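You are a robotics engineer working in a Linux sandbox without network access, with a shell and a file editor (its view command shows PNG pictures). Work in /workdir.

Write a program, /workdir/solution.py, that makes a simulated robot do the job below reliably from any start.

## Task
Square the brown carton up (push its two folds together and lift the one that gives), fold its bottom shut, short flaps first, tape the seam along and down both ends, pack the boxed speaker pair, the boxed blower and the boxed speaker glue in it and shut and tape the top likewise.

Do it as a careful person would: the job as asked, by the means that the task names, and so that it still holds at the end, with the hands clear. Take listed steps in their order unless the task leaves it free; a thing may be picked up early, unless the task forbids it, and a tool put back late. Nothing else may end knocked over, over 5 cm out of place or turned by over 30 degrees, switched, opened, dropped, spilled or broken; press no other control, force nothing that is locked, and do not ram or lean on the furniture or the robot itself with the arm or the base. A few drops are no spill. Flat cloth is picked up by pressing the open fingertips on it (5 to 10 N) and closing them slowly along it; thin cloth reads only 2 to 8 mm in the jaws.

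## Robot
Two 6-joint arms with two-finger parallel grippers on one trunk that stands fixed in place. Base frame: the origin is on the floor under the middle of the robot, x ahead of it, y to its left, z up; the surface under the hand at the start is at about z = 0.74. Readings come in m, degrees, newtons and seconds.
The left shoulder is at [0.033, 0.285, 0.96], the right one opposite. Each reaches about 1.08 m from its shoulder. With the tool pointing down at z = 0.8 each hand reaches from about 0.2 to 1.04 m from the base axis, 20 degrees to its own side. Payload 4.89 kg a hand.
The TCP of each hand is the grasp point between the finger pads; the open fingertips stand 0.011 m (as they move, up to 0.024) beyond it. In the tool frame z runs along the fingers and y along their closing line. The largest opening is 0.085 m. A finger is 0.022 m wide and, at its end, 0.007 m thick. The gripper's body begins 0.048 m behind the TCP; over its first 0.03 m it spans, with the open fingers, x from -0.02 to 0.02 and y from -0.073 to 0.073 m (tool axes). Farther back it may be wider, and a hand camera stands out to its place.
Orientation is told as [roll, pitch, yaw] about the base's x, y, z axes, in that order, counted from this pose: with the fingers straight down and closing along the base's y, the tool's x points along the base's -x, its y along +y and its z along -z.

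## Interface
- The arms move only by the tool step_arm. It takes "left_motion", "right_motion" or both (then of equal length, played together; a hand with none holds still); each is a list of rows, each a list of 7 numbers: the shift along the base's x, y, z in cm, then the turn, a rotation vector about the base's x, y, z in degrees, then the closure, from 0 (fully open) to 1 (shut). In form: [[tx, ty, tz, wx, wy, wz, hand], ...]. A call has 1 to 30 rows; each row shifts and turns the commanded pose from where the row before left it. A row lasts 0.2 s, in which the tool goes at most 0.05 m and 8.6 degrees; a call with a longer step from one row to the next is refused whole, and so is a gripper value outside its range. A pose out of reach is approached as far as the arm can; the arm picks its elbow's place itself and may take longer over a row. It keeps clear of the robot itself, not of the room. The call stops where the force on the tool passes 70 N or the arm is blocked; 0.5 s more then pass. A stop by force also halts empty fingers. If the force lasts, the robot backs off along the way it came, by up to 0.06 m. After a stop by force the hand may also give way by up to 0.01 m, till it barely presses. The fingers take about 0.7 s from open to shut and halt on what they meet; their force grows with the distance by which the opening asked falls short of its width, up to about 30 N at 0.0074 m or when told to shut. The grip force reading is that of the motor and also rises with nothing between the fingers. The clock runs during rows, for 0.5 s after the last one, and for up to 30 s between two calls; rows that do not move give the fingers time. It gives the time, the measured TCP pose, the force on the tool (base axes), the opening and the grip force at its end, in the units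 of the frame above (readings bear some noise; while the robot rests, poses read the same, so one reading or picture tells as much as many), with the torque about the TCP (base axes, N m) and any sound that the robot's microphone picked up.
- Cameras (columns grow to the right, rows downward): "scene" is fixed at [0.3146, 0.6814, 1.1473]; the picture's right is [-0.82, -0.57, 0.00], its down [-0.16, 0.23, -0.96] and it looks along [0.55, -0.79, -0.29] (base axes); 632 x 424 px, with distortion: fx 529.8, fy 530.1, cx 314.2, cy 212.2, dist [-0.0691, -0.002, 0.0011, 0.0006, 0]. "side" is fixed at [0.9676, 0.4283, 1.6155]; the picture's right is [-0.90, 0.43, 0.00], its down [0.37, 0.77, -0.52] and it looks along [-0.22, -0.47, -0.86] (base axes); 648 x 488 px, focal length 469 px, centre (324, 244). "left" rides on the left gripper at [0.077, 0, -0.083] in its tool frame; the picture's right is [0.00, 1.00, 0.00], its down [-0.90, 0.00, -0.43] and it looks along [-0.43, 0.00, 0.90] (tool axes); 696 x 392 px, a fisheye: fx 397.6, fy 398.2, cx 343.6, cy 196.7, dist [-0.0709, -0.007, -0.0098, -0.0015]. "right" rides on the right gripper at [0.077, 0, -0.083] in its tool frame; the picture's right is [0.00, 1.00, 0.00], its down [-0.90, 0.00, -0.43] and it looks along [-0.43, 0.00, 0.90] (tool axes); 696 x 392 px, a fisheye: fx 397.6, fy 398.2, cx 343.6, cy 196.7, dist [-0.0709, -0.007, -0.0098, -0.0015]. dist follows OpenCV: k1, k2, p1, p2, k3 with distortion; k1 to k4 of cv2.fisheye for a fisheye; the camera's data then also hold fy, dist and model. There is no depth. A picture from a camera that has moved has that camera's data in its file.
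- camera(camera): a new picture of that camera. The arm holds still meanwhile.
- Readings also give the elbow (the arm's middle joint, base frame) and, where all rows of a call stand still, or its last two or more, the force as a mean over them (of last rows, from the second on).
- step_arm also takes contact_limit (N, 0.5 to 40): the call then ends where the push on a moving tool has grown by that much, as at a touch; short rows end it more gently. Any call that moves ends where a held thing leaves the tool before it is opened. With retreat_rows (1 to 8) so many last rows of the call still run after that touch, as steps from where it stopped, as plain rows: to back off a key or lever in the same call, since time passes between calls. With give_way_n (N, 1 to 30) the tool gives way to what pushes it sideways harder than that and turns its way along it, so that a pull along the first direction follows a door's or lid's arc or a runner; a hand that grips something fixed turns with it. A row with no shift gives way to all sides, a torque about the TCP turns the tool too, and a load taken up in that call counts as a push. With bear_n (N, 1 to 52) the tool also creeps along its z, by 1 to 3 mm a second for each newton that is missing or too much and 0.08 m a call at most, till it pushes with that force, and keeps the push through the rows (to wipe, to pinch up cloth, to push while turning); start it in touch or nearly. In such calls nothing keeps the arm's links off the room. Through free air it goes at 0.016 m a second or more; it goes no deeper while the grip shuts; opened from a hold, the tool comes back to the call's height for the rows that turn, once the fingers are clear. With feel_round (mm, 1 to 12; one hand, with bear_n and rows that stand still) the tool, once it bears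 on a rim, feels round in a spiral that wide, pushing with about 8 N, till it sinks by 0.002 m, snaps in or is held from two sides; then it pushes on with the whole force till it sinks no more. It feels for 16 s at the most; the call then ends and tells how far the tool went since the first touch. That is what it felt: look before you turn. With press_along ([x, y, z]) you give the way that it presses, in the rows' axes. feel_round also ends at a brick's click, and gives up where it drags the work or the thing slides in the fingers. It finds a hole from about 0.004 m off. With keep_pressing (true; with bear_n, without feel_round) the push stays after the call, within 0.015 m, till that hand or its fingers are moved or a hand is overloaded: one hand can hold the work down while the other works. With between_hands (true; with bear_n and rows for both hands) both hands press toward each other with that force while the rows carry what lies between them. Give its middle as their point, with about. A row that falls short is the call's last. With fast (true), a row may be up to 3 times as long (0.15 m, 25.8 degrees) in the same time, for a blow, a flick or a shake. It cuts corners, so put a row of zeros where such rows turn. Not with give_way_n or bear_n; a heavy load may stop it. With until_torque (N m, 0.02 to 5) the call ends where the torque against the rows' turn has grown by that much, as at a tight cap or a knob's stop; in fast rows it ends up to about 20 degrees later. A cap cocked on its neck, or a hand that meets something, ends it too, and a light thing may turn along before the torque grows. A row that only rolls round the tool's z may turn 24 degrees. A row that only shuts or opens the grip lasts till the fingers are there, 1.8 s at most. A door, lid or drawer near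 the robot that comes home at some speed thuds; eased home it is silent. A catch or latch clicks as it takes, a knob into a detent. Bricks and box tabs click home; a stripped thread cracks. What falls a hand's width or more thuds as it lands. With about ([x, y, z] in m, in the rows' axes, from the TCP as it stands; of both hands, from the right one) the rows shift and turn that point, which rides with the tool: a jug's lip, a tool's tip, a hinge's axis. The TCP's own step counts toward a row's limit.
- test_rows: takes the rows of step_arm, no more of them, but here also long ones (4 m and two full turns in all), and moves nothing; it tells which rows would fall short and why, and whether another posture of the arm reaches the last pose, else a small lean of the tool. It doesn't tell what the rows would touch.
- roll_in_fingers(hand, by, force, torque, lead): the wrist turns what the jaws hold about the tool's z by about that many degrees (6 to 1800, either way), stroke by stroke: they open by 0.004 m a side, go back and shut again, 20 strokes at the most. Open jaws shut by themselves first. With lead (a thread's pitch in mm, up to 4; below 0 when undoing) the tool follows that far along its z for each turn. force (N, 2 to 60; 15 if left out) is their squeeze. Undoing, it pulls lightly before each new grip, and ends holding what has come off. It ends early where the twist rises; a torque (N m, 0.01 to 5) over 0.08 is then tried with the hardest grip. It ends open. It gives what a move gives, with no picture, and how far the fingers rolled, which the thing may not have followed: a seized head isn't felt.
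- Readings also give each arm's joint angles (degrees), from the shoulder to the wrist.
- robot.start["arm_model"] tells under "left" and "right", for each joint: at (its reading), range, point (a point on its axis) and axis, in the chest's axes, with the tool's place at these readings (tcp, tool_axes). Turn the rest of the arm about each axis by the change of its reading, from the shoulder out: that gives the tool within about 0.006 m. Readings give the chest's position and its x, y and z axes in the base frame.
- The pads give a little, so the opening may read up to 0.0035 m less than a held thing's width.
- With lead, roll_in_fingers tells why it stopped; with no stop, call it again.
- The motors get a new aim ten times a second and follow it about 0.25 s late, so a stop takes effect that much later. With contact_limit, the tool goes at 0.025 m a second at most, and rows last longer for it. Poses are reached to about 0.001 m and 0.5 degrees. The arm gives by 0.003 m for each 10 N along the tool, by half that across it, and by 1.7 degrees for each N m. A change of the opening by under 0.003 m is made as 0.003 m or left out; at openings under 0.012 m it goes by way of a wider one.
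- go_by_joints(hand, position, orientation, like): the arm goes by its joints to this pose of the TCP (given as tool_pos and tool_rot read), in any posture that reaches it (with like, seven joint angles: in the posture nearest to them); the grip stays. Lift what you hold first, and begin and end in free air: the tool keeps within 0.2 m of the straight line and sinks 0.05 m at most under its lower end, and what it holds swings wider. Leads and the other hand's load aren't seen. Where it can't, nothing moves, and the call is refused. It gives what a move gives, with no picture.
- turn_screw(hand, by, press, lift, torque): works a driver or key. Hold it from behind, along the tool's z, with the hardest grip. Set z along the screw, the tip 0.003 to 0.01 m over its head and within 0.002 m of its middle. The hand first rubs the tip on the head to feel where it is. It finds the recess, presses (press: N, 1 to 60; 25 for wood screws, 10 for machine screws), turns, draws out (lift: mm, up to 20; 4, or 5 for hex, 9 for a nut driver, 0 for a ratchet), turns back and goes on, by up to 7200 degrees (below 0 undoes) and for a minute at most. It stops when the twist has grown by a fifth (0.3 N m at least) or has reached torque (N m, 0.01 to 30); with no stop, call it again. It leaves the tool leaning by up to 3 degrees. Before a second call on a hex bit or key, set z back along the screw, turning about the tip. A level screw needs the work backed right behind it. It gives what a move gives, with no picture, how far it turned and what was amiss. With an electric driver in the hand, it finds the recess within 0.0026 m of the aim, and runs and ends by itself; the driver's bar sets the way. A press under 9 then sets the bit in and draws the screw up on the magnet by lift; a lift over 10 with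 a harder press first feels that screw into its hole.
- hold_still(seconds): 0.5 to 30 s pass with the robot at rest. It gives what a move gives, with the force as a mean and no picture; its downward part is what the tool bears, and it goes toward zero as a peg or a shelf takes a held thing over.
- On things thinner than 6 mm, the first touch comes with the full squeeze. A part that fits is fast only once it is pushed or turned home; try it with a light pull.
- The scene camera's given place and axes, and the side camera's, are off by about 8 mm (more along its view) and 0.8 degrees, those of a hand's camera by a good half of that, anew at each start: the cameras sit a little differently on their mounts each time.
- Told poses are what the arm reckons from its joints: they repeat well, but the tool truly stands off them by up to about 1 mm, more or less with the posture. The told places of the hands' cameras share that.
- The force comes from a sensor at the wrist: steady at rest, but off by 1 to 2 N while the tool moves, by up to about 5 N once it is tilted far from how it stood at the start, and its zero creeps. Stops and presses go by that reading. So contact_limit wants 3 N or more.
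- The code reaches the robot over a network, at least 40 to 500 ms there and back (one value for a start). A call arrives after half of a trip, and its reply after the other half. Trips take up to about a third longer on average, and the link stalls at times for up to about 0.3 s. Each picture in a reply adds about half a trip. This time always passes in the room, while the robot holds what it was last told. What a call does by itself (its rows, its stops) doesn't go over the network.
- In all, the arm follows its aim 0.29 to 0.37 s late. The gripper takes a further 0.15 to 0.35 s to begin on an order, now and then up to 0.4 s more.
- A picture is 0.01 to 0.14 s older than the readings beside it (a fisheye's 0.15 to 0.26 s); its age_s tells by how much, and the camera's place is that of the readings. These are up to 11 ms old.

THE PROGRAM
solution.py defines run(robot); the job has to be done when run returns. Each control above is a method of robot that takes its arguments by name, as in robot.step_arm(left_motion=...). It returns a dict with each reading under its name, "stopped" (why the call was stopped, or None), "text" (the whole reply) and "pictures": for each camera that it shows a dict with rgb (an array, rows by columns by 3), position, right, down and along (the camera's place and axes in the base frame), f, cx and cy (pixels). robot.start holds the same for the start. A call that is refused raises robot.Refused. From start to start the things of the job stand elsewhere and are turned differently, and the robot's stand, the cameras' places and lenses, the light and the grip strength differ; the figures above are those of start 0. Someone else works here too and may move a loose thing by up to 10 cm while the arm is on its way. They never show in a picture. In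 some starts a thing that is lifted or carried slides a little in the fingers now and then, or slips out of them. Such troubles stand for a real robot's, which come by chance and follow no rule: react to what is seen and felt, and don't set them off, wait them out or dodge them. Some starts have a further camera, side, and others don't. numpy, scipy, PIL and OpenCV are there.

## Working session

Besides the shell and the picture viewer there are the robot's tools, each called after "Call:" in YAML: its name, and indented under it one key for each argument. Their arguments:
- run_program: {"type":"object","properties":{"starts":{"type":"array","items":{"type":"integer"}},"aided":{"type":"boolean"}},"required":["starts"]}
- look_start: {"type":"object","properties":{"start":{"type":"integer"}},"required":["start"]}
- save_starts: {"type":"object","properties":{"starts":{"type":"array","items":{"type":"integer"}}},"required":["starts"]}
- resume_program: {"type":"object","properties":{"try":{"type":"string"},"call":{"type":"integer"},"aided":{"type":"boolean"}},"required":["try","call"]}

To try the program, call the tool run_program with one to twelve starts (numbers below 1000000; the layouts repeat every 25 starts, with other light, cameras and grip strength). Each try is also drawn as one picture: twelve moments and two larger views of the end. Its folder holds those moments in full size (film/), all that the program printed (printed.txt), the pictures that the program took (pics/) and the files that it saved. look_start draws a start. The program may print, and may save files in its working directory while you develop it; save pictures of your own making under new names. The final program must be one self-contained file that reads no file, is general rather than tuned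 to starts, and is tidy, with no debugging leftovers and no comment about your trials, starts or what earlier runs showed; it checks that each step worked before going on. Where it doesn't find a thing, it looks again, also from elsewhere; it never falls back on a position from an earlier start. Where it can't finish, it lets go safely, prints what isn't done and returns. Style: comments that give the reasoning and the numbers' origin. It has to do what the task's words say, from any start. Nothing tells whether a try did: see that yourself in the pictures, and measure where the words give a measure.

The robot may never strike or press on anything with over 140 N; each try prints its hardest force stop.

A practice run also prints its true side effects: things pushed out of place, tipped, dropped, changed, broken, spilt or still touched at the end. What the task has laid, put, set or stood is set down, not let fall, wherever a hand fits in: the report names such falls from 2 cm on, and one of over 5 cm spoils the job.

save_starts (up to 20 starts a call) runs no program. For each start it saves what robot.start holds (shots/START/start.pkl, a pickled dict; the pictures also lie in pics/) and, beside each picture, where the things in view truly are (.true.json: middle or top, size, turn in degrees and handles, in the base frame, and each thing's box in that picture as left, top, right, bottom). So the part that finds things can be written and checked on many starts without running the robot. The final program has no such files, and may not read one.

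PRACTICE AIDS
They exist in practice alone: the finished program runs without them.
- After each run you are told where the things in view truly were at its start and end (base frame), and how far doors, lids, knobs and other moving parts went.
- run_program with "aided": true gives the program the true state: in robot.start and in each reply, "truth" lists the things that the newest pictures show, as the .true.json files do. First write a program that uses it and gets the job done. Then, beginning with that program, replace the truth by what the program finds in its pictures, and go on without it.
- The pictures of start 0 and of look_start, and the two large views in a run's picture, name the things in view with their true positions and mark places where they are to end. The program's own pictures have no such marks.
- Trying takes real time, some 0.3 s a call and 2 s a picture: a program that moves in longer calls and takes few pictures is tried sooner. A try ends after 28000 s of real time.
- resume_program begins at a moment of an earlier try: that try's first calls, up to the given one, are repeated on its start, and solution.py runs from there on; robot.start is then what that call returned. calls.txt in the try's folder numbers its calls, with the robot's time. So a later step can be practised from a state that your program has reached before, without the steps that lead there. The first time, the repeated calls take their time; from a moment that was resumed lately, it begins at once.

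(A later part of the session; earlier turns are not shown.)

Call:
run_program:
  starts: [60,75,77,80,83,84,86,90,91,93]
  aided: true

```text
start 60: the program ran to its end; ended at 1241 s after 570 calls; force stops 0; side effects: none; picture: runs/078_start60/film.png
truly, at the start (base frame, m): brown carton middle [0.84, -0.265, 0.742], turned -90.0 degrees; boxed speaker pair middle [1.034, 0.076, 0.755], turned 88.0 degrees; brown carton inside top [0.796, -0.266, 0.818], turned -90.0 degrees; boxed blower middle [0.878, -0.032, 0.755], turned -148.0 degrees; boxed speaker glue middle [0.762, -0.08, 0.758], turned -115.0 degrees; brown carton back bottom flap middle [0.753, -0.416, 0.751], turned to 0.0 degrees (shut 90.0, open 0.0); brown carton right bottom flap middle [0.757, -0.451, 0.744], turned to -0.0 degrees (shut 90.0, open 0.0); brown carton front bottom flap middle [0.752, -0.266, 0.742], turned to 0.0 degrees (shut 90.0, open 0.0); brown carton left bottom flap middle [0.755, -0.231, 0.748], turned to 0.0 degrees (shut 90.0, open 0.0); brown carton back wall middle [0.842, -0.415, 0.751], turned to 178.0 degrees (shut 90.0, open 0.0); brown carton left wall middle [0.84, -0.23, 0.748], turned to 2.0 degrees (shut 90.0, open 0.0)
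truly, at the end (base frame, m): brown carton middle [0.715, -0.139, 0.792], turned 158.0 degrees; boxed speaker pair middle [0.756, -0.074, 0.762], turned 157.0 degrees; brown carton inside top [0.745, -0.068, 0.748], turned 158.0 degrees; boxed blower middle [0.745, -0.068, 0.792], turned 157.0 degrees; boxed speaker glue middle [0.809, -0.094, 0.795], turned -112.0 degrees; brown carton right top flap middle [0.674, -0.037, 0.837], turned to 93.7 degrees (shut 90.0, open 0.0); brown carton back top flap middle [0.754, -0.03, 0.843], turned to 90.3 degrees (shut 90.0, open 0.0); brown carton right wall middle [0.638, -0.024, 0.792], turned to 87.5 degrees (shut 90.0, open 0.0); brown carton front top flap middle [0.73, -0.103, 0.843], turned to 90.1 degrees (shut 90.0, open 0.0); brown carton back wall middle [0.768, 0.006, 0.792], turned to 92.5 degrees (shut 90.0, open 0.0); brown carton left top flap middle [0.809, -0.096, 0.839], turned to 90.0 degrees (shut 90.0, open 0.0); brown carton back bottom flap middle [0.754, -0.03, 0.742], turned to 90.0 degrees (shut 90.0, open 0.0); brown carton front bottom flap middle [0.73, -0.103, 0.742], turned to 90.0 degrees (shut 90.0, open 0.0); brown carton left wall middle [0.845, -0.109, 0.792], turned to 87.5 degrees (shut 90.0, open 0.0); brown carton left bottom flap middle [0.809, -0.096, 0.745], turned to 89.7 degrees (shut 90.0, open 0.0)
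truly, parts that move: brown carton back bottom flap turns from 90 (shut) to 0 (open) degrees: 0 at the start, -0.6 to 90.5 on the way, 90 at the end; brown carton right bottom flap turns from 90 (shut) to 0 (open) degrees: -0 at the start, -0 to 99.4 on the way, 89.7 at the end; brown carton front bottom flap turns from 90 (shut) to 0 (open) degrees: 0 at the start, -1.1 to 90.3 on the way, 90 at the end; brown carton left bottom flap turns from 90 (shut) to 0 (open) degrees: 0 at the start, 0 to 163.9 on the way, 89.7 at the end; brown carton back wall turns from 90 (shut) to 0 (open) degrees: 178 at the start, 45 to 178 on the way, 92.5 at the end; brown carton left wall turns from 90 (shut) to 0 (open) degrees: 2 at the start, 2 to 135 on the way, 87.5 at the end; brown carton back top flap turns from 90 (shut) to 0 (open) degrees: 0 at the start, 0 to 90.4 on the way, 90.3 at the end; brown carton left top flap turns from 90 (shut) to 0 (open) degrees: 0 at the start, 0 to 97.2 on the way, 90 at the end
[22] table (0 0.650 0.330) C (0.840 -0.156 0.569) G (0.864 -0.677 12.0)
[65] find (speaker glue (0.762 -0.080 240.8) False False) n 3 OFF (-0.317 -0.364 -4.2)
[215] grip tape gun (-0.054 -0.018 0.025 40.7) was (-0.054 -0.018 0.028 33) true (-0.054 -0.018 0.026 41.2)
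[479] grip tape gun (-0.053 -0.018 0.025 40.0) was (-0.054 -0.018 0.028 33) true (-0.053 -0.018 0.026 40.1)
[570] 0@0 1@22 2@83 3@134 4@160 5@168 6@204 7@305 8@341 9@423 10@431 11@468 DONE t=1240 C[0.715,-0.139,0.792] y158 t90 a88 b90/90/90/90 t90/90/90/94

start 75: the program ran to its end; ended at 1173 s after 544 calls; force stops 0; side effects: none; picture: runs/078_start75/film.png
truly, at the start (base frame, m): brown carton middle [0.784, -0.113, 0.742], turned -94.0 degrees; boxed speaker pair middle [0.91, 0.213, 0.755], turned -120.0 degrees; brown carton inside top [0.739, -0.11, 0.818], turned -94.0 degrees; boxed blower middle [0.737, 0.059, 0.755], turned 18.0 degrees; boxed speaker glue middle [0.832, 0.089, 0.758], turned -99.0 degrees; brown carton right bottom flap middle [0.688, -0.292, 0.744], turned to -0.0 degrees (shut 90.0, open 0.0); brown carton back bottom flap middle [0.686, -0.257, 0.751], turned to 0.0 degrees (shut 90.0, open 0.0); brown carton right wall middle [0.772, -0.298, 0.744], turned to 2.0 degrees (shut 90.0, open 0.0); brown carton back wall middle [0.775, -0.262, 0.751], turned to 178.0 degrees (shut 90.0, open 0.0); brown carton front bottom flap middle [0.695, -0.107, 0.742], turned to 0.0 degrees (shut 90.0, open 0.0); brown carton right top flap middle [0.857, -0.303, 0.744], turned to -0.0 degrees (shut 90.0, open 0.0); brown carton back top flap middle [0.863, -0.268, 0.751], turned to 0.0 degrees (shut 90.0, open 0.0); brown carton left bottom flap middle [0.701, -0.072, 0.748], turned to 0.0 degrees (shut 90.0, open 0.0); brown carton left wall middle [0.786, -0.078, 0.748], turned to 2.0 degrees (shut 90.0, open 0.0); brown carton front top flap middle [0.873, -0.118, 0.742], turned to 0.0 degrees (shut 90.0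, open 0.0); brown carton left top flap middle [0.871, -0.083, 0.748], turned to 0.0 degrees (shut 90.0, open 0.0)
truly, at the end (base frame, m): brown carton middle [0.705, -0.137, 0.792], turned 156.0 degrees; boxed speaker pair middle [0.749, -0.073, 0.762], turned 156.0 degrees; brown carton inside top [0.736, -0.067, 0.748], turned 156.0 degrees; boxed blower middle [0.737, -0.067, 0.792], turned -24.0 degrees; boxed speaker glue middle [0.802, -0.094, 0.795], turned -113.0 degrees; brown carton right top flap middle [0.666, -0.034, 0.839], turned to 90.0 degrees (shut 90.0, open 0.0); brown carton back top flap middle [0.746, -0.029, 0.843], turned to 90.3 degrees (shut 90.0, open 0.0); brown carton right wall middle [0.631, -0.02, 0.792], turned to 87.5 degrees (shut 90.0, open 0.0); brown carton front top flap middle [0.72, -0.102, 0.843], turned to 90.1 degrees (shut 90.0, open 0.0); brown carton back wall middle [0.761, 0.006, 0.792], turned to 92.5 degrees (shut 90.0, open 0.0); brown carton right bottom flap middle [0.666, -0.034, 0.745], turned to 89.7 degrees (shut 90.0, open 0.0); brown carton left top flap middle [0.8, -0.097, 0.839], turned to 90.0 degrees (shut 90.0, open 0.0); brown carton back bottom flap middle [0.746, -0.029, 0.742], turned to 90.0 degrees (shut 90.0, open 0.0); brown carton front bottom flap middle [0.72, -0.102, 0.742], turned to 90.0 degrees (shut 90.0, open 0.0); brown carton left wall middle [0.835, -0.111, 0.792], turned to 87.5 degrees (shut 90.0, open 0.0); brown carton left bottom flap middle [0.8, -0.097, 0.745], turned to 89.7 degrees (shut 90.0, open 0.0)
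truly, parts that move: brown carton right bottom flap turns from 90 (shut) to 0 (open) degrees: -0 at the start, -0 to 98.8 on the way, 89.7 at the end; brown carton back bottom flap turns from 90 (shut) to 0 (open) degrees: 0 at the start, -1.1 to 90.3 on the way, 90 at the end; brown carton right wall turns from 90 (shut) to 0 (open) degrees: 2 at the start, 2 to 135 on the way, 87.5 at the end; brown carton back wall turns from 90 (shut) to 0 (open) degrees: 178 at the start, 45 to 178 on the way, 92.5 at the end; brown carton front bottom flap turns from 90 (shut) to 0 (open) degrees: 0 at the start, -1.5 to 90.3 on the way, 90 at the end; brown carton right top flap turns from 90 (shut) to 0 (open) degrees: -0 at the start, -0 to 160.5 on the way, 90 at the end; brown carton back top flap turns from 90 (shut) to 0 (open) degrees: 0 at the start, 0 to 90.3 on the way, 90.3 at the end; brown carton left bottom flap turns from 90 (shut) to 0 (open) degrees: 0 at the start, 0 to 161.9 on the way, 89.7 at the end
[22] table (0 0.640 0.440) C (0.791 -0.003 -3.7) G (0.966 -0.545 0.577)
[198] grip tape gun (-0.055 -0.018 0.026 40.7) was (-0.054 -0.018 0.028 33) true (-0.056 -0.018 0.026 40.6)
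[455] grip tape gun (-0.057 -0.018 0.028 44.0) was (-0.054 -0.018 0.028 33) true (-0.058 -0.018 0.028 44.2)
[544] 0@0 1@22 2@79 3@119 4@144 5@152 6@187 7@283 8@317 9@399 10@407 11@444 DONE t=1173 C[0.705,-0.137,0.792] y156 t90 a88 b90/90/90/90 t90/90/90/90

start 77: the program ran to its end; ended at 1025 s after 543 calls; force stops 0; side effects: none; picture: runs/078_start77/film.png
truly, at the start (base frame, m): brown carton middle [0.795, -0.145, 0.742], turned -98.0 degrees; boxed speaker pair middle [0.913, 0.156, 0.755], turned -106.0 degrees; brown carton inside top [0.751, -0.138, 0.818], turned -98.0 degrees; boxed blower middle [0.92, 0.013, 0.755], turned -94.0 degrees; boxed speaker glue middle [0.774, 0.155, 0.758], turned -168.0 degrees; brown carton back bottom flap middle [0.686, -0.28, 0.751], turned to 0.0 degrees (shut 90.0, open 0.0); brown carton right bottom flap middle [0.685, -0.315, 0.744], turned to -0.0 degrees (shut 90.0, open 0.0); brown carton front bottom flap middle [0.708, -0.132, 0.742], turned to 0.0 degrees (shut 90.0, open 0.0); brown carton back wall middle [0.774, -0.293, 0.751], turned to 178.0 degrees (shut 90.0, open 0.0); brown carton right wall middle [0.769, -0.328, 0.744], turned to 2.0 degrees (shut 90.0, open 0.0); brown carton left bottom flap middle [0.716, -0.098, 0.748], turned to 0.0 degrees (shut 90.0, open 0.0); brown carton left wall middle [0.8, -0.11, 0.748], turned to 2.0 degrees (shut 90.0, open 0.0); brown carton back top flap middle [0.862, -0.306, 0.751], turned to 0.0 degrees (shut 90.0, open 0.0); brown carton right top flap middle [0.853, -0.34, 0.744], turned to -0.0 degrees (shut 90.0, open 0.0); brown carton front top flap middle [0.883, -0.157, 0.742], turned to 0.0 degrees (shut 90.0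, open 0.0); brown carton left top flap middle [0.885, -0.122, 0.748], turned to 0.0 degrees (shut 90.0, open 0.0)
truly, at the end (base frame, m): brown carton middle [0.717, -0.142, 0.792], turned 157.0 degrees; boxed speaker pair middle [0.76, -0.077, 0.762], turned -22.0 degrees; brown carton inside top [0.747, -0.071, 0.748], turned 157.0 degrees; boxed blower middle [0.746, -0.072, 0.792], turned -23.0 degrees; brown carton right top flap middle [0.676, -0.04, 0.837], turned to 93.8 degrees (shut 90.0, open 0.0); brown carton right wall middle [0.641, -0.027, 0.792], turned to 87.5 degrees (shut 90.0, open 0.0); brown carton back top flap middle [0.756, -0.033, 0.843], turned to 90.3 degrees (shut 90.0, open 0.0); brown carton front top flap middle [0.732, -0.107, 0.843], turned to 90.2 degrees (shut 90.0, open 0.0); brown carton back wall middle [0.77, 0.002, 0.792], turned to 92.5 degrees (shut 90.0, open 0.0); brown carton left top flap middle [0.811, -0.099, 0.839], turned to 90.0 degrees (shut 90.0, open 0.0); brown carton back bottom flap middle [0.756, -0.033, 0.742], turned to 90.0 degrees (shut 90.0, open 0.0); brown carton front bottom flap middle [0.732, -0.107, 0.742], turned to 90.0 degrees (shut 90.0, open 0.0); brown carton left wall middle [0.847, -0.112, 0.792], turned to 87.5 degrees (shut 90.0, open 0.0); brown carton left bottom flap middle [0.811, -0.099, 0.745], turned to 89.7 degrees (shut 90.0, open 0.0)
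truly, parts that move: brown carton back bottom flap turns from 90 (shut) to 0 (open) degrees: 0 at the start, -0.3 to 90.3 on the way, 90 at the end; brown carton right bottom flap turns from 90 (shut) to 0 (open) degrees: -0 at the start, -0.3 to 97.5 on the way, 89.7 at the end; brown carton front bottom flap turns from 90 (shut) to 0 (open) degrees: 0 at the start, 0 to 90.3 on the way, 90 at the end; brown carton back wall turns from 90 (shut) to 0 (open) degrees: 178 at the start, 45 to 178 on the way, 92.5 at the end; brown carton right wall turns from 90 (shut) to 0 (open) degrees: 2 at the start, 2 to 135 on the way, 87.5 at the end; brown carton left bottom flap turns from 90 (shut) to 0 (open) degrees: 0 at the start, 0 to 164 on the way, 89.7 at the end; brown carton left wall turns from 90 (shut) to 0 (open) degrees: 2 at the start, 2 to 135 on the way, 87.5 at the end; brown carton back top flap turns from 90 (shut) to 0 (open) degrees: 0 at the start, 0 to 90.4 on the way, 90.3 at the end
[22] table (0 0.650 0.390) C (0.812 -0.036 -8.4) G (0.886 -0.635 -10.3)
[28] find (blower (0.920 0.013 83.5) False False) n 3 OFF (0.268 -0.042 -2.5)
[199] grip tape gun (-0.054 -0.018 0.025 40.9) was (-0.054 -0.018 0.028 33) true (-0.054 -0.018 0.026 41.5)
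[458] grip tape gun (-0.055 -0.018 0.024 40.8) was (-0.054 -0.018 0.028 33) true (-0.055 -0.017 0.026 41.6)
[543] 0@0 1@22 2@80 3@120 4@144 5@152 6@188 7@281 8@317 9@399 10@407 11@447 DONE t=1025 C[0.717,-0.142,0.792] y157 t90 a88 b90/90/90/90 t90/90/90/94

start 80: the program ran to its end; ended at 982 s after 548 calls; force stops 0; side effects: none; picture: runs/078_start80/film.png
truly, at the start (base frame, m): brown carton middle [0.724, -0.176, 0.742], turned -83.0 degrees; boxed speaker pair middle [0.994, 0.118, 0.755], turned 122.0 degrees; brown carton inside top [0.679, -0.181, 0.818], turned -83.0 degrees; boxed blower middle [0.868, 0.057, 0.755], turned -34.0 degrees; boxed speaker glue middle [0.736, 0.01, 0.758], turned -73.0 degrees; brown carton back bottom flap middle [0.652, -0.335, 0.751], turned to 0.0 degrees (shut 90.0, open 0.0); brown carton back wall middle [0.741, -0.325, 0.751], turned to 178.0 degrees (shut 90.0, open 0.0); brown carton back top flap middle [0.829, -0.315, 0.751], turned to 0.0 degrees (shut 90.0, open 0.0); brown carton front bottom flap middle [0.635, -0.186, 0.742], turned to 0.0 degrees (shut 90.0, open 0.0); brown carton left bottom flap middle [0.635, -0.151, 0.748], turned to 0.0 degrees (shut 90.0, open 0.0); brown carton left wall middle [0.72, -0.141, 0.748], turned to 2.0 degrees (shut 90.0, open 0.0); brown carton front top flap middle [0.812, -0.166, 0.742], turned to 0.0 degrees (shut 90.0, open 0.0); brown carton left top flap middle [0.804, -0.132, 0.748], turned to 0.0 degrees (shut 90.0, open 0.0); red tape gun middle [0.92, -0.603, 0.769], turned 9.0 degrees; carton leaflet middle [1.047, -0.265, 0.873], turned -91.0 degrees
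truly, at the end (base frame, m): brown carton middle [0.666, -0.136, 0.792], turned 157.0 degrees; boxed speaker pair middle [0.708, -0.071, 0.762], turned 157.0 degrees; brown carton inside top [0.696, -0.066, 0.748], turned 157.0 degrees; boxed blower middle [0.694, -0.067, 0.792], turned -23.0 degrees; boxed speaker glue middle [0.76, -0.094, 0.795], turned -113.0 degrees; brown carton right top flap middle [0.625, -0.034, 0.839], turned to 90.0 degrees (shut 90.0, open 0.0); brown carton right wall middle [0.59, -0.021, 0.792], turned to 87.5 degrees (shut 90.0, open 0.0); brown carton back top flap middle [0.705, -0.028, 0.843], turned to 90.3 degrees (shut 90.0, open 0.0); brown carton front top flap middle [0.681, -0.101, 0.843], turned to 90.1 degrees (shut 90.0, open 0.0); brown carton back wall middle [0.72, 0.008, 0.792], turned to 92.5 degrees (shut 90.0, open 0.0); brown carton left top flap middle [0.76, -0.094, 0.839], turned to 90.0 degrees (shut 90.0, open 0.0); brown carton back bottom flap middle [0.705, -0.028, 0.742], turned to 90.0 degrees (shut 90.0, open 0.0); brown carton front bottom flap middle [0.681, -0.101, 0.742], turned to 90.0 degrees (shut 90.0, open 0.0); brown carton left wall middle [0.796, -0.108, 0.792], turned to 87.5 degrees (shut 90.0, open 0.0); brown carton left bottom flap middle [0.76, -0.094, 0.745], turned to 89.7 degrees (shut 90.0, open 0.0)
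truly, parts that move: brown carton back bottom flap turns from 90 (shut) to 0 (open) degrees: 0 at the start, -1.3 to 90.3 on the way, 90 at the end; brown carton back wall turns from 90 (shut) to 0 (open) degrees: 178 at the start, 45 to 178 on the way, 92.5 at the end; brown carton back top flap turns from 90 (shut) to 0 (open) degrees: 0 at the start, -0.2 to 90.3 on the way, 90.3 at the end; brown carton front bottom flap turns from 90 (shut) to 0 (open) degrees: 0 at the start, -1.5 to 90.3 on the way, 90 at the end; brown carton left bottom flap turns from 90 (shut) to 0 (open) degrees: 0 at the start, 0 to 161.7 on the way, 89.7 at the end; brown carton left wall turns from 90 (shut) to 0 (open) degrees: 2 at the start, 2 to 135 on the way, 87.5 at the end; brown carton front top flap turns from 90 (shut) to 0 (open) degrees: 0 at the start, 0 to 90.3 on the way, 90.1 at the end; brown carton left top flap turns from 90 (shut) to 0 (open) degrees: 0 at the start, 0 to 96.7 on the way, 90 at the end
[22] table (-2 0.600 0.410) C (0.710 -0.068 6.6) G (0.918 -0.602 9.1)
[198] grip tape gun (-0.056 -0.018 0.026 40.7) was (-0.054 -0.018 0.028 33) true (-0.057 -0.018 0.026 40.4)
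[463] grip tape gun (-0.056 -0.018 0.026 40.3) was (-0.054 -0.018 0.028 33) true (-0.057 -0.018 0.026 39.9)
[548] 0@0 1@22 2@79 3@119 4@144 5@152 6@187 7@292 8@327 9@409 10@417 11@452 DONE t=982 C[0.666,-0.136,0.792] y157 t90 a88 b90/90/90/90 t90/90/90/90

start 83: the program ran to its end; ended at 1012 s after 531 calls; force stops 0; side effects: none; picture: runs/078_start83/film.png
truly, at the start (base frame, m): brown carton middle [0.771, -0.078, 0.742], turned -86.0 degrees; boxed speaker pair middle [1.045, 0.13, 0.755], turned 149.0 degrees; brown carton inside top [0.726, -0.081, 0.818], turned -86.0 degrees; boxed blower middle [0.877, 0.277, 0.755], turned 63.0 degrees; boxed speaker glue middle [0.913, 0.061, 0.758], turned -64.0 degrees; brown carton back bottom flap middle [0.692, -0.234, 0.751], turned to 0.0 degrees (shut 90.0, open 0.0); brown carton front bottom flap middle [0.682, -0.084, 0.742], turned to 0.0 degrees (shut 90.0, open 0.0); brown carton back wall middle [0.78, -0.228, 0.751], turned to 178.0 degrees (shut 90.0, open 0.0); brown carton left bottom flap middle [0.684, -0.049, 0.748], turned to 0.0 degrees (shut 90.0, open 0.0); brown carton left wall middle [0.768, -0.043, 0.748], turned to 2.0 degrees (shut 90.0, open 0.0); brown carton back top flap middle [0.869, -0.222, 0.751], turned to 0.0 degrees (shut 90.0, open 0.0); brown carton front top flap middle [0.859, -0.072, 0.742], turned to 0.0 degrees (shut 90.0, open 0.0); brown carton left top flap middle [0.853, -0.038, 0.748], turned to 0.0 degrees (shut 90.0, open 0.0)
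truly, at the end (base frame, m): brown carton middle [0.703, -0.138, 0.792], turned 158.0 degrees; boxed speaker pair middle [0.748, -0.072, 0.762], turned 158.0 degrees; brown carton inside top [0.732, -0.067, 0.748], turned 158.0 degrees; boxed blower middle [0.734, -0.069, 0.792], turned -22.0 degrees; boxed speaker glue middle [0.799, -0.093, 0.795], turned -23.0 degrees; brown carton right top flap middle [0.662, -0.036, 0.839], turned to 90.0 degrees (shut 90.0, open 0.0); brown carton right wall middle [0.626, -0.023, 0.792], turned to 87.9 degrees (shut 90.0, open 0.0); brown carton back top flap middle [0.742, -0.029, 0.843], turned to 90.3 degrees (shut 90.0, open 0.0); brown carton front top flap middle [0.717, -0.102, 0.843], turned to 90.2 degrees (shut 90.0, open 0.0); brown carton back wall middle [0.756, 0.006, 0.792], turned to 92.1 degrees (shut 90.0, open 0.0); brown carton left top flap middle [0.797, -0.095, 0.839], turned to 90.0 degrees (shut 90.0, open 0.0); brown carton back bottom flap middle [0.742, -0.029, 0.742], turned to 90.0 degrees (shut 90.0, open 0.0); brown carton front bottom flap middle [0.717, -0.102, 0.742], turned to 90.0 degrees (shut 90.0, open 0.0); brown carton left wall middle [0.833, -0.108, 0.792], turned to 87.9 degrees (shut 90.0, open 0.0); brown carton left bottom flap middle [0.797, -0.095, 0.745], turned to 89.7 degrees (shut 90.0, open 0.0); red tape gun middle [0.84, -0.544, 0.769], turned 10.0 degrees
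truly, parts that move: brown carton back bottom flap turns from 90 (shut) to 0 (open) degrees: 0 at the start, -1.5 to 90.4 on the way, 90 at the end; brown carton front bottom flap turns from 90 (shut) to 0 (open) degrees: 0 at the start, -1.5 to 90.3 on the way, 90 at the end; brown carton back wall turns from 90 (shut) to 0 (open) degrees: 178 at the start, 45 to 178 on the way, 92.1 at the end; brown carton left bottom flap turns from 90 (shut) to 0 (open) degrees: 0 at the start, 0 to 163.1 on the way, 89.7 at the end; brown carton left wall turns from 90 (shut) to 0 (open) degrees: 2 at the start, 2 to 135 on the way, 87.9 at the end; brown carton back top flap turns from 90 (shut) to 0 (open) degrees: 0 at the start, -0.2 to 90.3 on the way, 90.3 at the end; brown carton front top flap turns from 90 (shut) to 0 (open) degrees: 0 at the start, 0 to 90.3 on the way, 90.2 at the end; brown carton left top flap turns from 90 (shut) to 0 (open) degrees: 0 at the start, 0 to 96.6 on the way, 90 at the end
[22] table (0 0.640 0.490) C (0.763 0.031 3.7) G (0.836 -0.545 11.1)
[25] find (speaker pair (1.041 0.130 -30.8) False False) n 3 OFF (-3.7 0.131 0.242)
[187] grip tape gun (-0.055 -0.018 0.027 40.3) was (-0.054 -0.018 0.028 33) true (-0.056 -0.018 0.027 40.3)
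[445] grip tape gun (-0.055 -0.018 0.026 39.6) was (-0.054 -0.018 0.028 33) true (-0.057 -0.018 0.026 39.9)
[531] 0@0 1@22 2@66 3@106 4@132 5@140 6@176 7@277 8@310 9@392 10@400 11@434 DONE t=1012 C[0.703,-0.138,0.792] y158 t90 a88 b90/90/90/90 t90/90/90/90

start 84: the program ran to its end; ended at 1222 s after 640 calls; force stops 0; side effects: none; picture: runs/078_start84/film.png
truly, at the start (base frame, m): brown carton middle [0.842, -0.074, 0.742], turned -116.0 degrees; boxed speaker pair middle [0.95, 0.233, 0.755], turned -80.0 degrees; brown carton inside top [0.802, -0.055, 0.818], turned -116.0 degrees; boxed blower middle [0.799, 0.193, 0.755], turned -79.0 degrees; boxed speaker glue middle [0.652, 0.038, 0.758], turned -104.0 degrees; brown carton right bottom flap middle [0.684, -0.202, 0.744], turned to -0.0 degrees (shut 90.0, open 0.0); brown carton back bottom flap middle [0.696, -0.169, 0.751], turned to 0.0 degrees (shut 90.0, open 0.0); brown carton back wall middle [0.776, -0.209, 0.751], turned to 178.0 degrees (shut 90.0, open 0.0); brown carton back top flap middle [0.855, -0.248, 0.751], turned to 0.0 degrees (shut 90.0, open 0.0); brown carton front bottom flap middle [0.763, -0.035, 0.742], turned to 0.0 degrees (shut 90.0, open 0.0); brown carton left bottom flap middle [0.782, -0.005, 0.748], turned to 0.0 degrees (shut 90.0, open 0.0); brown carton left wall middle [0.858, -0.043, 0.748], turned to 2.0 degrees (shut 90.0, open 0.0)
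truly, at the end (base frame, m): brown carton middle [0.668, -0.138, 0.792], turned 156.0 degrees; boxed speaker pair middle [0.713, -0.074, 0.762], turned -24.0 degrees; brown carton inside top [0.699, -0.068, 0.748], turned 156.0 degrees; boxed blower middle [0.698, -0.069, 0.792], turned -24.0 degrees; boxed speaker glue middle [0.765, -0.096, 0.795], turned -113.0 degrees; brown carton right top flap middle [0.629, -0.035, 0.836], turned to 94.2 degrees (shut 90.0, open 0.0); brown carton right wall middle [0.594, -0.021, 0.792], turned to 87.5 degrees (shut 90.0, open 0.0); brown carton back top flap middle [0.709, -0.03, 0.843], turned to 90.3 degrees (shut 90.0, open 0.0); brown carton front top flap middle [0.683, -0.103, 0.843], turned to 90.1 degrees (shut 90.0, open 0.0); brown carton back wall middle [0.724, 0.005, 0.792], turned to 92.5 degrees (shut 90.0, open 0.0); brown carton left top flap middle [0.763, -0.098, 0.839], turned to 90.0 degrees (shut 90.0, open 0.0); brown carton back bottom flap middle [0.709, -0.03, 0.742], turned to 90.0 degrees (shut 90.0, open 0.0); brown carton front bottom flap middle [0.683, -0.103, 0.742], turned to 90.0 degrees (shut 90.0, open 0.0); brown carton left wall middle [0.799, -0.112, 0.792], turned to 87.5 degrees (shut 90.0, open 0.0); brown carton left bottom flap middle [0.763, -0.098, 0.745], turned to 89.7 degrees (shut 90.0, open 0.0)
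truly, parts that move: brown carton right bottom flap turns from 90 (shut) to 0 (open) degrees: -0 at the start, -0.1 to 99.9 on the way, 89.7 at the end; brown carton back bottom flap turns from 90 (shut) to 0 (open) degrees: 0 at the start, -0.6 to 90.4 on the way, 90 at the end; brown carton back wall turns from 90 (shut) to 0 (open) degrees: 178 at the start, 45 to 178 on the way, 92.5 at the end; brown carton back top flap turns from 90 (shut) to 0 (open) degrees: 0 at the start, 0 to 90.4 on the way, 90.3 at the end; brown carton front bottom flap turns from 90 (shut) to 0 (open) degrees: 0 at the start, -1.1 to 90.3 on the way, 90 at the end; brown carton left bottom flap turns from 90 (shut) to 0 (open) degrees: 0 at the start, -0.1 to 166.3 on the way, 89.7 at the end; brown carton left wall turns from 90 (shut) to 0 (open) degrees: 2 at the start, 2 to 135 on the way, 87.5 at the end; brown carton right wall turns from 90 (shut) to 0 (open) degrees: 2 at the start, 2 to 135 on the way, 87.5 at the end
[22] table (0 0.600 0.440) C (0.891 0.024 -26.2) G (0.919 -0.552 -1.8)
[193] grip tape gun (-0.054 -0.018 0.024 39.0) was (-0.054 -0.018 0.028 33) true (-0.056 -0.018 0.026 38.8)
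No tape yet on the near end
[293] grip tape gun (-0.056 -0.018 0.026 40.5) was (-0.054 -0.018 0.028 33) true (-0.057 -0.018 0.026 41.0)
[550] grip tape gun (-0.055 -0.018 0.026 40.4) was (-0.054 -0.018 0.028 33) true (-0.057 -0.017 0.026 40.0)
[640] 0@0 1@22 2@63 3@113 4@139 5@147 6@182 7@380 8@413 9@495 10@503 11@539 DONE t=1222 C[0.668,-0.138,0.792] y156 t90 a88 b90/90/90/90 t90/90/90/94

start 86: the program ran to its end; ended at 1132 s after 595 calls; force stops 0; side effects: none; picture: runs/078_start86/film.png
truly, at the start (base frame, m): brown carton middle [0.868, -0.165, 0.742], turned -99.0 degrees; boxed speaker pair middle [0.875, 0.128, 0.755], turned -100.0 degrees; brown carton inside top [0.824, -0.158, 0.818], turned -99.0 degrees; boxed blower middle [0.731, 0.139, 0.755], turned 72.0 degrees; boxed speaker glue middle [0.697, -0.009, 0.758], turned 5.0 degrees; brown carton back bottom flap middle [0.757, -0.299, 0.751], turned to 0.0 degrees (shut 90.0, open 0.0); brown carton right bottom flap middle [0.756, -0.335, 0.744], turned to -0.0 degrees (shut 90.0, open 0.0); brown carton back wall middle [0.845, -0.313, 0.751], turned to 178.0 degrees (shut 90.0, open 0.0); brown carton front bottom flap middle [0.78, -0.151, 0.742], turned to 0.0 degrees (shut 90.0, open 0.0); red tape gun middle [0.882, -0.515, 0.769], turned 3.0 degrees; brown carton back top flap middle [0.933, -0.327, 0.751], turned to 0.0 degrees (shut 90.0, open 0.0); brown carton left bottom flap middle [0.79, -0.117, 0.748], turned to 0.0 degrees (shut 90.0, open 0.0); brown carton left wall middle [0.874, -0.13, 0.748], turned to 2.0 degrees (shut 90.0, open 0.0)
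truly, at the end (base frame, m): brown carton middle [0.67, -0.136, 0.792], turned 155.0 degrees; boxed speaker pair middle [0.72, -0.072, 0.762], turned -25.0 degrees; brown carton inside top [0.703, -0.067, 0.748], turned 155.0 degrees; boxed blower middle [0.706, -0.067, 0.792], turned 155.0 degrees; boxed speaker glue middle [0.77, -0.094, 0.795], turned -25.0 degrees; brown carton right top flap middle [0.634, -0.033, 0.839], turned to 90.0 degrees (shut 90.0, open 0.0); brown carton right wall middle [0.598, -0.018, 0.792], turned to 87.5 degrees (shut 90.0, open 0.0); brown carton back top flap middle [0.713, -0.029, 0.843], turned to 90.3 degrees (shut 90.0, open 0.0); brown carton front top flap middle [0.686, -0.102, 0.843], turned to 90.2 degrees (shut 90.0, open 0.0); brown carton back wall middle [0.729, 0.006, 0.792], turned to 92.5 degrees (shut 90.0, open 0.0); brown carton left top flap middle [0.766, -0.098, 0.839], turned to 90.0 degrees (shut 90.0, open 0.0); brown carton back bottom flap middle [0.713, -0.029, 0.742], turned to 90.0 degrees (shut 90.0, open 0.0); brown carton front bottom flap middle [0.686, -0.102, 0.742], turned to 90.0 degrees (shut 90.0, open 0.0); brown carton left wall middle [0.801, -0.113, 0.792], turned to 87.5 degrees (shut 90.0, open 0.0); brown carton left bottom flap middle [0.766, -0.098, 0.745], turned to 89.7 degrees (shut 90.0, open 0.0)
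truly, parts that move: brown carton back bottom flap turns from 90 (shut) to 0 (open) degrees: 0 at the start, -0.1 to 90.4 on the way, 90 at the end; brown carton right bottom flap turns from 90 (shut) to 0 (open) degrees: -0 at the start, -0.3 to 100.3 on the way, 89.7 at the end; brown carton back wall turns from 90 (shut) to 0 (open) degrees: 178 at the start, 45 to 178 on the way, 92.5 at the end; brown carton front bottom flap turns from 90 (shut) to 0 (open) degrees: 0 at the start, -0.6 to 90.3 on the way, 90 at the end; brown carton back top flap turns from 90 (shut) to 0 (open) degrees: 0 at the start, 0 to 90.3 on the way, 90.3 at the end; brown carton left bottom flap turns from 90 (shut) to 0 (open) degrees: 0 at the start, -0.3 to 161.8 on the way, 89.7 at the end; brown carton left wall turns from 90 (shut) to 0 (open) degrees: 2 at the start, 2 to 135 on the way, 87.5 at the end; brown carton right wall turns from 90 (shut) to 0 (open) degrees: 2 at the start, 2 to 135 on the way, 87.5 at the end
[22] table (0 0.600 0.440) C (0.886 -0.054 -8.8) G (0.884 -0.511 3.1) tape gun OFF (2.3 3.7 0.094)
[25] find (speaker pair (0.872 0.131 80.2) False False) n 3 OFF (-2.8 2.5 0.188)
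[28] find (blower (0.728 0.141 252.0) False False) n 3 OFF (-2.6 2.4 -0.027)
[31] find (speaker glue (0.694 -0.005 184.5) False False) n 3 OFF (-3.3 3.6 -0.479)
[41] find (speaker pair (0.870 0.227 80.1) False False) n 3 OFF (-2.8 2.2 0.064)
[44] find (blower (0.728 0.142 251.9) False False) n 3 OFF (-2.9 2.5 -0.081)
[47] find (speaker glue (0.694 -0.005 274.3) False False) n 3 OFF (-3.3 3.6 -0.749)
[60] find (blower (0.759 0.199 252.0) False False) n 3 OFF (-2.6 2.8 -0.000)
[63] find (speaker glue (0.694 -0.005 364.3) False False) n 3 OFF (-3.4 3.5 -0.701)
[76] find (blower (0.759 0.199 252.0) False False) n 3 OFF (-2.9 2.6 0.023)
[79] find (speaker glue (0.660 0.179 365.3) False False) n 3 OFF (-3.2 4.1 0.267)
[200] gun 0.88 -0.51 h4 r0 p0 n 3 OFF (1.6 3.8 0.735)
[208] grip tape gun (-0.056 -0.018 0.027 40.4) was (-0.054 -0.018 0.028 33) true (-0.056 -0.017 0.026 40.4)
[212] find (upended (0.692 -0.053 -19.2) 86.4 (88.5 90.0 53.9 91.9)) n 3 OFF (-0.100 1.6 0.778) STATE 87.5 (50.1 88.7 52.8 90.1)
[297] gun 0.88 -0.51 h5 r0 p0 n 3 OFF (1.210 3.4 0.914)
[345] find (speaker glue (0.660 0.178 365.3) False False) n 3 OFF (-3.4 3.3 0.287)
[368] find (blower (0.759 0.199 252.0) False False) n 3 OFF (-2.7 2.6 -0.044)
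[371] find (speaker glue (0.659 0.179 365.6) False False) n 3 OFF (-3.7 3.7 0.627)
[376] at stow:1865 carry:1362 one:251 C[0.674,-0.132,0.792] y157 t90 a88 b90/90/90/90 t1/0/1/0
Trouble: what the left hand held has slipped out
[394] find (speaker glue (0.659 0.179 365.4) False False) n 3 OFF (-3.5 3.9 0.442)
[417] find (speaker glue (0.659 0.179 365.5) False False) n 3 OFF (-3.6 3.6 0.538)
[487] gun 0.88 -0.51 h5 r0 p0 n 3 OFF (1.5 3.7 0.573)
[495] grip tape gun (-0.055 -0.018 0.030 44.4) was (-0.054 -0.018 0.028 33) true (-0.053 -0.017 0.028 44.4)
[499] find (upright (0.698 -0.062 -24.7) 92.5 (50.7 84.6 53.6 90.2)) n 3 OFF (-0.533 3.8 0.259)
[564] at put_back:1377 carry:1362 one:251 C[0.67,-0.136,0.792] y155 t90 a88 b90/90/90/90 t90/90/90/90
Trouble: what the right hand held has slipped out
[573] gun 0.91 -0.48 h18 r0 p0 n 3 OFF (1.7 4.3 0.472)
[590] gun 0.88 -0.51 h5 r0 p0 n 3 OFF (1.8 3.6 1.146)
[595] 0@0 1@22 2@79 3@129 4@156 5@164 6@197 7@302 8@336 9@441 10@449 11@484 DONE t=1132 C[0.67,-0.136,0.792] y155 t90 a88 b90/90/90/90 t90/90/90/90

start 90: the program ran to its end; ended at 991 s after 552 calls; force stops 0; side effects: none; picture: runs/078_start90/film.png
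truly, at the start (base frame, m): brown carton middle [0.806, -0.23, 0.742], turned -70.0 degrees; boxed speaker pair middle [0.879, 0.196, 0.755], turned -34.0 degrees; brown carton inside top [0.764, -0.245, 0.818], turned -70.0 degrees; boxed blower middle [0.714, 0.029, 0.755], turned -89.0 degrees; boxed speaker glue middle [0.866, 0.059, 0.758], turned -107.0 degrees; brown carton front bottom flap middle [0.722, -0.26, 0.742], turned to 0.0 degrees (shut 90.0, open 0.0); brown carton left bottom flap middle [0.714, -0.225, 0.748], turned to 0.0 degrees (shut 90.0, open 0.0); brown carton back bottom flap middle [0.773, -0.401, 0.751], turned to 0.0 degrees (shut 90.0, open 0.0); brown carton left wall middle [0.794, -0.197, 0.748], turned to 2.0 degrees (shut 90.0, open 0.0); brown carton back wall middle [0.856, -0.371, 0.751], turned to 178.0 degrees (shut 90.0, open 0.0); brown carton left top flap middle [0.874, -0.168, 0.748], turned to 0.0 degrees (shut 90.0, open 0.0); brown carton front top flap middle [0.889, -0.2, 0.742], turned to 0.0 degrees (shut 90.0, open 0.0); brown carton back top flap middle [0.94, -0.341, 0.751], turned to 0.0 degrees (shut 90.0, open 0.0); red tape gun middle [0.869, -0.578, 0.769], turned 12.0 degrees
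truly, at the end (base frame, m): brown carton middle [0.705, -0.137, 0.792], turned 157.0 degrees; boxed speaker pair middle [0.748, -0.073, 0.762], turned -23.0 degrees; brown carton inside top [0.735, -0.067, 0.748], turned 157.0 degrees; boxed blower middle [0.733, -0.066, 0.792], turned -23.0 degrees; boxed speaker glue middle [0.798, -0.094, 0.795], turned -112.0 degrees; brown carton right top flap middle [0.665, -0.035, 0.837], turned to 93.5 degrees (shut 90.0, open 0.0); brown carton right wall middle [0.629, -0.022, 0.792], turned to 87.5 degrees (shut 90.0, open 0.0); brown carton back top flap middle [0.744, -0.029, 0.843], turned to 90.3 degrees (shut 90.0, open 0.0); brown carton front top flap middle [0.72, -0.102, 0.843], turned to 90.1 degrees (shut 90.0, open 0.0); brown carton back wall middle [0.759, 0.006, 0.792], turned to 92.4 degrees (shut 90.0, open 0.0); brown carton left top flap middle [0.799, -0.096, 0.839], turned to 90.0 degrees (shut 90.0, open 0.0); brown carton back bottom flap middle [0.744, -0.029, 0.742], turned to 90.0 degrees (shut 90.0, open 0.0); brown carton front bottom flap middle [0.72, -0.102, 0.742], turned to 90.0 degrees (shut 90.0, open 0.0); brown carton left wall middle [0.835, -0.11, 0.792], turned to 87.5 degrees (shut 90.0, open 0.0); brown carton left bottom flap middle [0.799, -0.096, 0.745], turned to 89.7 degrees (shut 90.0, open 0.0)
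truly, parts that move: brown carton front bottom flap turns from 90 (shut) to 0 (open) degrees: 0 at the start, -1.5 to 90.3 on the way, 90 at the end; brown carton left bottom flap turns from 90 (shut) to 0 (open) degrees: 0 at the start, 0 to 165.3 on the way, 89.7 at the end; brown carton back bottom flap turns from 90 (shut) to 0 (open) degrees: 0 at the start, -0.9 to 90.4 on the way, 90 at the end; brown carton left wall turns from 90 (shut) to 0 (open) degrees: 2 at the start, 2 to 135 on the way, 87.5 at the end; brown carton back wall turns from 90 (shut) to 0 (open) degrees: 178 at the start, 45 to 178 on the way, 92.4 at the end; brown carton left top flap turns from 90 (shut) to 0 (open) degrees: 0 at the start, 0 to 96.6 on the way, 90 at the end; brown carton front top flap turns from 90 (shut) to 0 (open) degrees: 0 at the start, 0 to 90.3 on the way, 90.1 at the end; brown carton back top flap turns from 90 (shut) to 0 (open) degrees: 0 at the start, -0.1 to 90.4 on the way, 90.3 at the end
[22] table (0 0.640 0.390) C (0.769 -0.127 19.9) G (0.869 -0.576 12.7)
[210] grip tape gun (-0.054 -0.018 0.026 40.8) was (-0.054 -0.018 0.028 33) true (-0.055 -0.017 0.027 40.5)
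[469] grip tape gun (-0.054 -0.018 0.025 39.5) was (-0.054 -0.018 0.028 33) true (-0.054 -0.018 0.026 40.0)
[552] 0@0 1@22 2@79 3@127 4@153 5@161 6@199 7@299 8@333 9@415 10@423 11@458 DONE t=990 C[0.705,-0.137,0.792] y157 t90 a88 b90/90/90/90 t90/90/90/94

start 91: the program ran to its end; ended at 1254 s after 643 calls; force stops 0; side effects: none; picture: runs/078_start91/film.png
truly, at the start (base frame, m): brown carton middle [0.837, -0.169, 0.742], turned -71.0 degrees; boxed speaker pair middle [0.901, 0.224, 0.755], turned -165.0 degrees; brown carton inside top [0.795, -0.183, 0.818], turned -71.0 degrees; boxed blower middle [0.92, 0.055, 0.755], turned 114.0 degrees; boxed speaker glue middle [0.721, 0.075, 0.758], turned -150.0 degrees; brown carton back bottom flap middle [0.802, -0.34, 0.751], turned to 0.0 degrees (shut 90.0, open 0.0); brown carton front bottom flap middle [0.753, -0.198, 0.742], turned to 0.0 degrees (shut 90.0, open 0.0); brown carton left bottom flap middle [0.745, -0.163, 0.748], turned to 0.0 degrees (shut 90.0, open 0.0); brown carton back wall middle [0.886, -0.311, 0.751], turned to 178.0 degrees (shut 90.0, open 0.0); brown carton left wall middle [0.826, -0.136, 0.748], turned to 2.0 degrees (shut 90.0, open 0.0); red tape gun middle [0.848, -0.556, 0.769], turned 10.0 degrees; brown carton back top flap middle [0.97, -0.282, 0.751], turned to 0.0 degrees (shut 90.0, open 0.0); brown carton front top flap middle [0.921, -0.14, 0.742], turned to 0.0 degrees (shut 90.0, open 0.0); brown carton left top flap middle [0.906, -0.108, 0.748], turned to 0.0 degrees (shut 90.0, open 0.0)
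truly, at the end (base frame, m): brown carton middle [0.708, -0.121, 0.866], turned -20.0 degrees; boxed speaker pair middle [0.884, 0.3, 0.755], turned -157.0 degrees; brown carton inside top [0.734, -0.048, 0.911], turned -20.0 degrees; boxed blower middle [0.911, 0.2, 0.755], turned 114.0 degrees; boxed speaker glue middle [0.703, 0.289, 0.758], turned -150.0 degrees; brown carton left bottom flap middle [0.665, -0.024, 0.913], turned to 90.9 degrees (shut 90.0, open 0.0); brown carton left wall middle [0.63, -0.01, 0.866], turned to 89.1 degrees (shut 90.0, open 0.0); brown carton back bottom flap middle [0.749, -0.013, 0.917], turned to 90.3 degrees (shut 90.0, open 0.0); brown carton front bottom flap middle [0.721, -0.085, 0.917], turned to 90.3 degrees (shut 90.0, open 0.0); brown carton back wall middle [0.762, 0.023, 0.866], turned to 90.9 degrees (shut 90.0, open 0.0); brown carton right bottom flap middle [0.804, -0.073, 0.913], turned to 90.0 degrees (shut 90.0, open 0.0); brown carton left top flap middle [0.63, -0.01, 0.782], turned to 0.0 degrees (shut 90.0, open 0.0); brown carton back top flap middle [0.762, 0.022, 0.778], turned to 1.9 degrees (shut 90.0, open 0.0); brown carton front top flap middle [0.708, -0.121, 0.778], turned to -0.4 degrees (shut 90.0, open 0.0)
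truly, parts that move: brown carton back bottom flap turns from 90 (shut) to 0 (open) degrees: 0 at the start, -1.2 to 90.5 on the way, 90.3 at the end; brown carton front bottom flap turns from 90 (shut) to 0 (open) degrees: 0 at the start, -1.5 to 90.3 on the way, 90.3 at the end; brown carton left bottom flap turns from 90 (shut) to 0 (open) degrees: 0 at the start, 0 to 163.7 on the way, 90.9 at the end; brown carton back wall turns from 90 (shut) to 0 (open) degrees: 178 at the start, 45 to 178 on the way, 90.9 at the end; brown carton left wall turns from 90 (shut) to 0 (open) degrees: 2 at the start, 2 to 135 on the way, 89.1 at the end; brown carton back top flap turns from 90 (shut) to 0 (open) degrees: 0 at the start, -0.5 to 3.2 on the way, 1.9 at the end; brown carton front top flap turns from 90 (shut) to 0 (open) degrees: 0 at the start, -0.6 to 1.9 on the way, -0.4 at the end; brown carton left top flap turns from 90 (shut) to 0 (open) degrees: 0 at the start, 0 to 0 on the way, 0 at the end
[22] table (0 0.640 0.440) C (0.801 -0.065 19.1) G (0.847 -0.554 10.8)
[31] find (speaker glue (0.718 0.073 119.8) False False) n 3 OFF (-3.4 -1.6 -0.228)
[57] find (speaker pair (0.881 0.297 22.5) False False) n 3 OFF (-2.9 -2.7 -0.531)
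[73] find (speaker pair (0.881 0.297 22.6) False False) n 3 OFF (-2.9 -2.8 -0.402)
[194] grip tape gun (-0.055 -0.018 0.026 39.6) was (-0.054 -0.018 0.028 33) true (-0.056 -0.018 0.025 39.7)
[279] at run_tape:1778 tape_seam:1507 roll:1460 C[0.701,-0.123,0.866] y-19 t90 a88 b53/90/90/91 t2/0/2/-0
Trouble: the right hand found nothing to press on
No tape yet on the seam and the near end and the far end
[310] grip tape gun (-0.055 -0.018 0.026 39.4) was (-0.054 -0.018 0.028 33) true (-0.056 -0.018 0.025 40.1)
[381] at run_tape:1778 tape_seam:1497 roll:1460 C[0.702,-0.122,0.866] y-19 t90 a88 b53/90/90/91 t1/0/3/-0
Trouble: the right hand found nothing to press on
No tape yet on the seam and the near end and the far end
[412] grip tape gun (-0.055 -0.018 0.027 41.0) was (-0.054 -0.018 0.028 33) true (-0.056 -0.018 0.026 41.2)
[498] at run_tape:1778 tape_seam:1522 C[0.705,-0.12,0.866] y-20 t90 a89 b90/90/90/91 t-0/0/2/-0
Trouble: the tape was not heard to part
No tape yet on the seam and the near end
[529] grip tape gun (-0.055 -0.018 0.027 40.0) was (-0.054 -0.018 0.028 33) true (-0.056 -0.017 0.025 39.9)
[623] at run_tape:1778 tape_seam:1522 C[0.708,-0.121,0.866] y-20 t90 a89 b90/90/90/91 t-0/0/2/-0
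Trouble: the tape was not heard to part
No tape yet on the seam and the near end
[643] FAILED the tape does not go on (tape:1769)
[643] 0@0 1@22 2@79 3@117 4@142 5@150 6@183 t=1254 C[0.708,-0.121,0.866] y-20 t90 a89 b90/90/90/91 t-0/0/2/-0

start 93: the program ran to its end; ended at 1098 s after 558 calls; force stops 0; side effects: none; picture: runs/078_start93/film.png
truly, at the start (base frame, m): brown carton middle [0.792, -0.155, 0.742], turned -85.0 degrees; boxed speaker pair middle [1.028, 0.123, 0.755], turned 28.0 degrees; brown carton inside top [0.747, -0.159, 0.818], turned -85.0 degrees; boxed blower middle [0.728, 0.027, 0.755], turned -149.0 degrees; boxed speaker glue middle [0.733, 0.129, 0.758], turned 33.0 degrees; brown carton back bottom flap middle [0.715, -0.312, 0.751], turned to 0.0 degrees (shut 90.0, open 0.0); brown carton right bottom flap middle [0.722, -0.346, 0.744], turned to -0.0 degrees (shut 90.0, open 0.0); brown carton back wall middle [0.804, -0.305, 0.751], turned to 178.0 degrees (shut 90.0, open 0.0); brown carton front bottom flap middle [0.703, -0.162, 0.742], turned to 0.0 degrees (shut 90.0, open 0.0); brown carton right wall middle [0.806, -0.34, 0.744], turned to 2.0 degrees (shut 90.0, open 0.0); brown carton left bottom flap middle [0.704, -0.127, 0.748], turned to 0.0 degrees (shut 90.0, open 0.0); brown carton left wall middle [0.789, -0.12, 0.748], turned to 2.0 degrees (shut 90.0, open 0.0); brown carton back top flap middle [0.892, -0.298, 0.751], turned to 0.0 degrees (shut 90.0, open 0.0); brown carton right top flap middle [0.891, -0.333, 0.744], turned to -0.0 degrees (shut 90.0, open 0.0); brown carton front top flap middle [0.88, -0.148, 0.742], turned to 0.0 degrees (shut 90.0, open 0.0)
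truly, at the end (base frame, m): brown carton middle [0.671, -0.14, 0.792], turned 156.0 degrees; boxed speaker pair middle [0.717, -0.075, 0.762], turned -24.0 degrees; brown carton inside top [0.702, -0.069, 0.748], turned 156.0 degrees; boxed blower middle [0.701, -0.069, 0.792], turned 156.0 degrees; boxed speaker glue middle [0.769, -0.098, 0.795], turned 67.0 degrees; brown carton right top flap middle [0.633, -0.037, 0.838], turned to 91.5 degrees (shut 90.0, open 0.0); brown carton right wall middle [0.597, -0.023, 0.792], turned to 87.5 degrees (shut 90.0, open 0.0); brown carton back top flap middle [0.712, -0.031, 0.843], turned to 90.3 degrees (shut 90.0, open 0.0); brown carton front top flap middle [0.687, -0.105, 0.843], turned to 90.2 degrees (shut 90.0, open 0.0); brown carton back wall middle [0.728, 0.003, 0.792], turned to 92.5 degrees (shut 90.0, open 0.0); brown carton left top flap middle [0.766, -0.099, 0.839], turned to 90.0 degrees (shut 90.0, open 0.0); brown carton back bottom flap middle [0.712, -0.031, 0.742], turned to 90.0 degrees (shut 90.0, open 0.0); brown carton front bottom flap middle [0.687, -0.105, 0.742], turned to 90.0 degrees (shut 90.0, open 0.0); brown carton left wall middle [0.802, -0.113, 0.792], turned to 87.5 degrees (shut 90.0, open 0.0); brown carton left bottom flap middle [0.766, -0.099, 0.745], turned to 89.7 degrees (shut 90.0, open 0.0)
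truly, parts that move: brown carton back bottom flap turns from 90 (shut) to 0 (open) degrees: 0 at the start, -1.5 to 90.5 on the way, 90 at the end; brown carton right bottom flap turns from 90 (shut) to 0 (open) degrees: -0 at the start, -0 to 97.1 on the way, 89.7 at the end; brown carton back wall turns from 90 (shut) to 0 (open) degrees: 178 at the start, 45 to 178 on the way, 92.5 at the end; brown carton front bottom flap turns from 90 (shut) to 0 (open) degrees: 0 at the start, -1.5 to 90.3 on the way, 90 at the end; brown carton right wall turns from 90 (shut) to 0 (open) degrees: 2 at the start, 2 to 135 on the way, 87.5 at the end; brown carton left bottom flap turns from 90 (shut) to 0 (open) degrees: 0 at the start, -0.1 to 165.4 on the way, 89.7 at the end; brown carton left wall turns from 90 (shut) to 0 (open) degrees: 2 at the start, 2 to 135 on the way, 87.5 at the end; brown carton back top flap turns from 90 (shut) to 0 (open) degrees: 0 at the start, 0 to 90.4 on the way, 90.3 at the end
[22] table (0 0.600 0.390) C (0.784 -0.046 4.5) G (0.933 -0.600 -2.4)
[199] grip tape gun (-0.054 -0.018 0.025 41.4) was (-0.054 -0.018 0.028 33) true (-0.054 -0.017 0.026 41.4)
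[524] at put_back:1377 carry:1362 one:251 C[0.671,-0.14,0.792] y156 t90 a88 b90/90/90/90 t90/90/90/92
Trouble: what the right hand held has slipped out
[536] gun 0.89 -0.51 h-13 r0 p0 n 6
[558] 0@0 1@22 2@79 3@118 4@143 5@151 6@188 7@285 8@318 9@400 10@408 11@446 DONE t=1098 C[0.671,-0.14,0.792] y156 t90 a88 b90/90/90/90 t90/90/90/92
```

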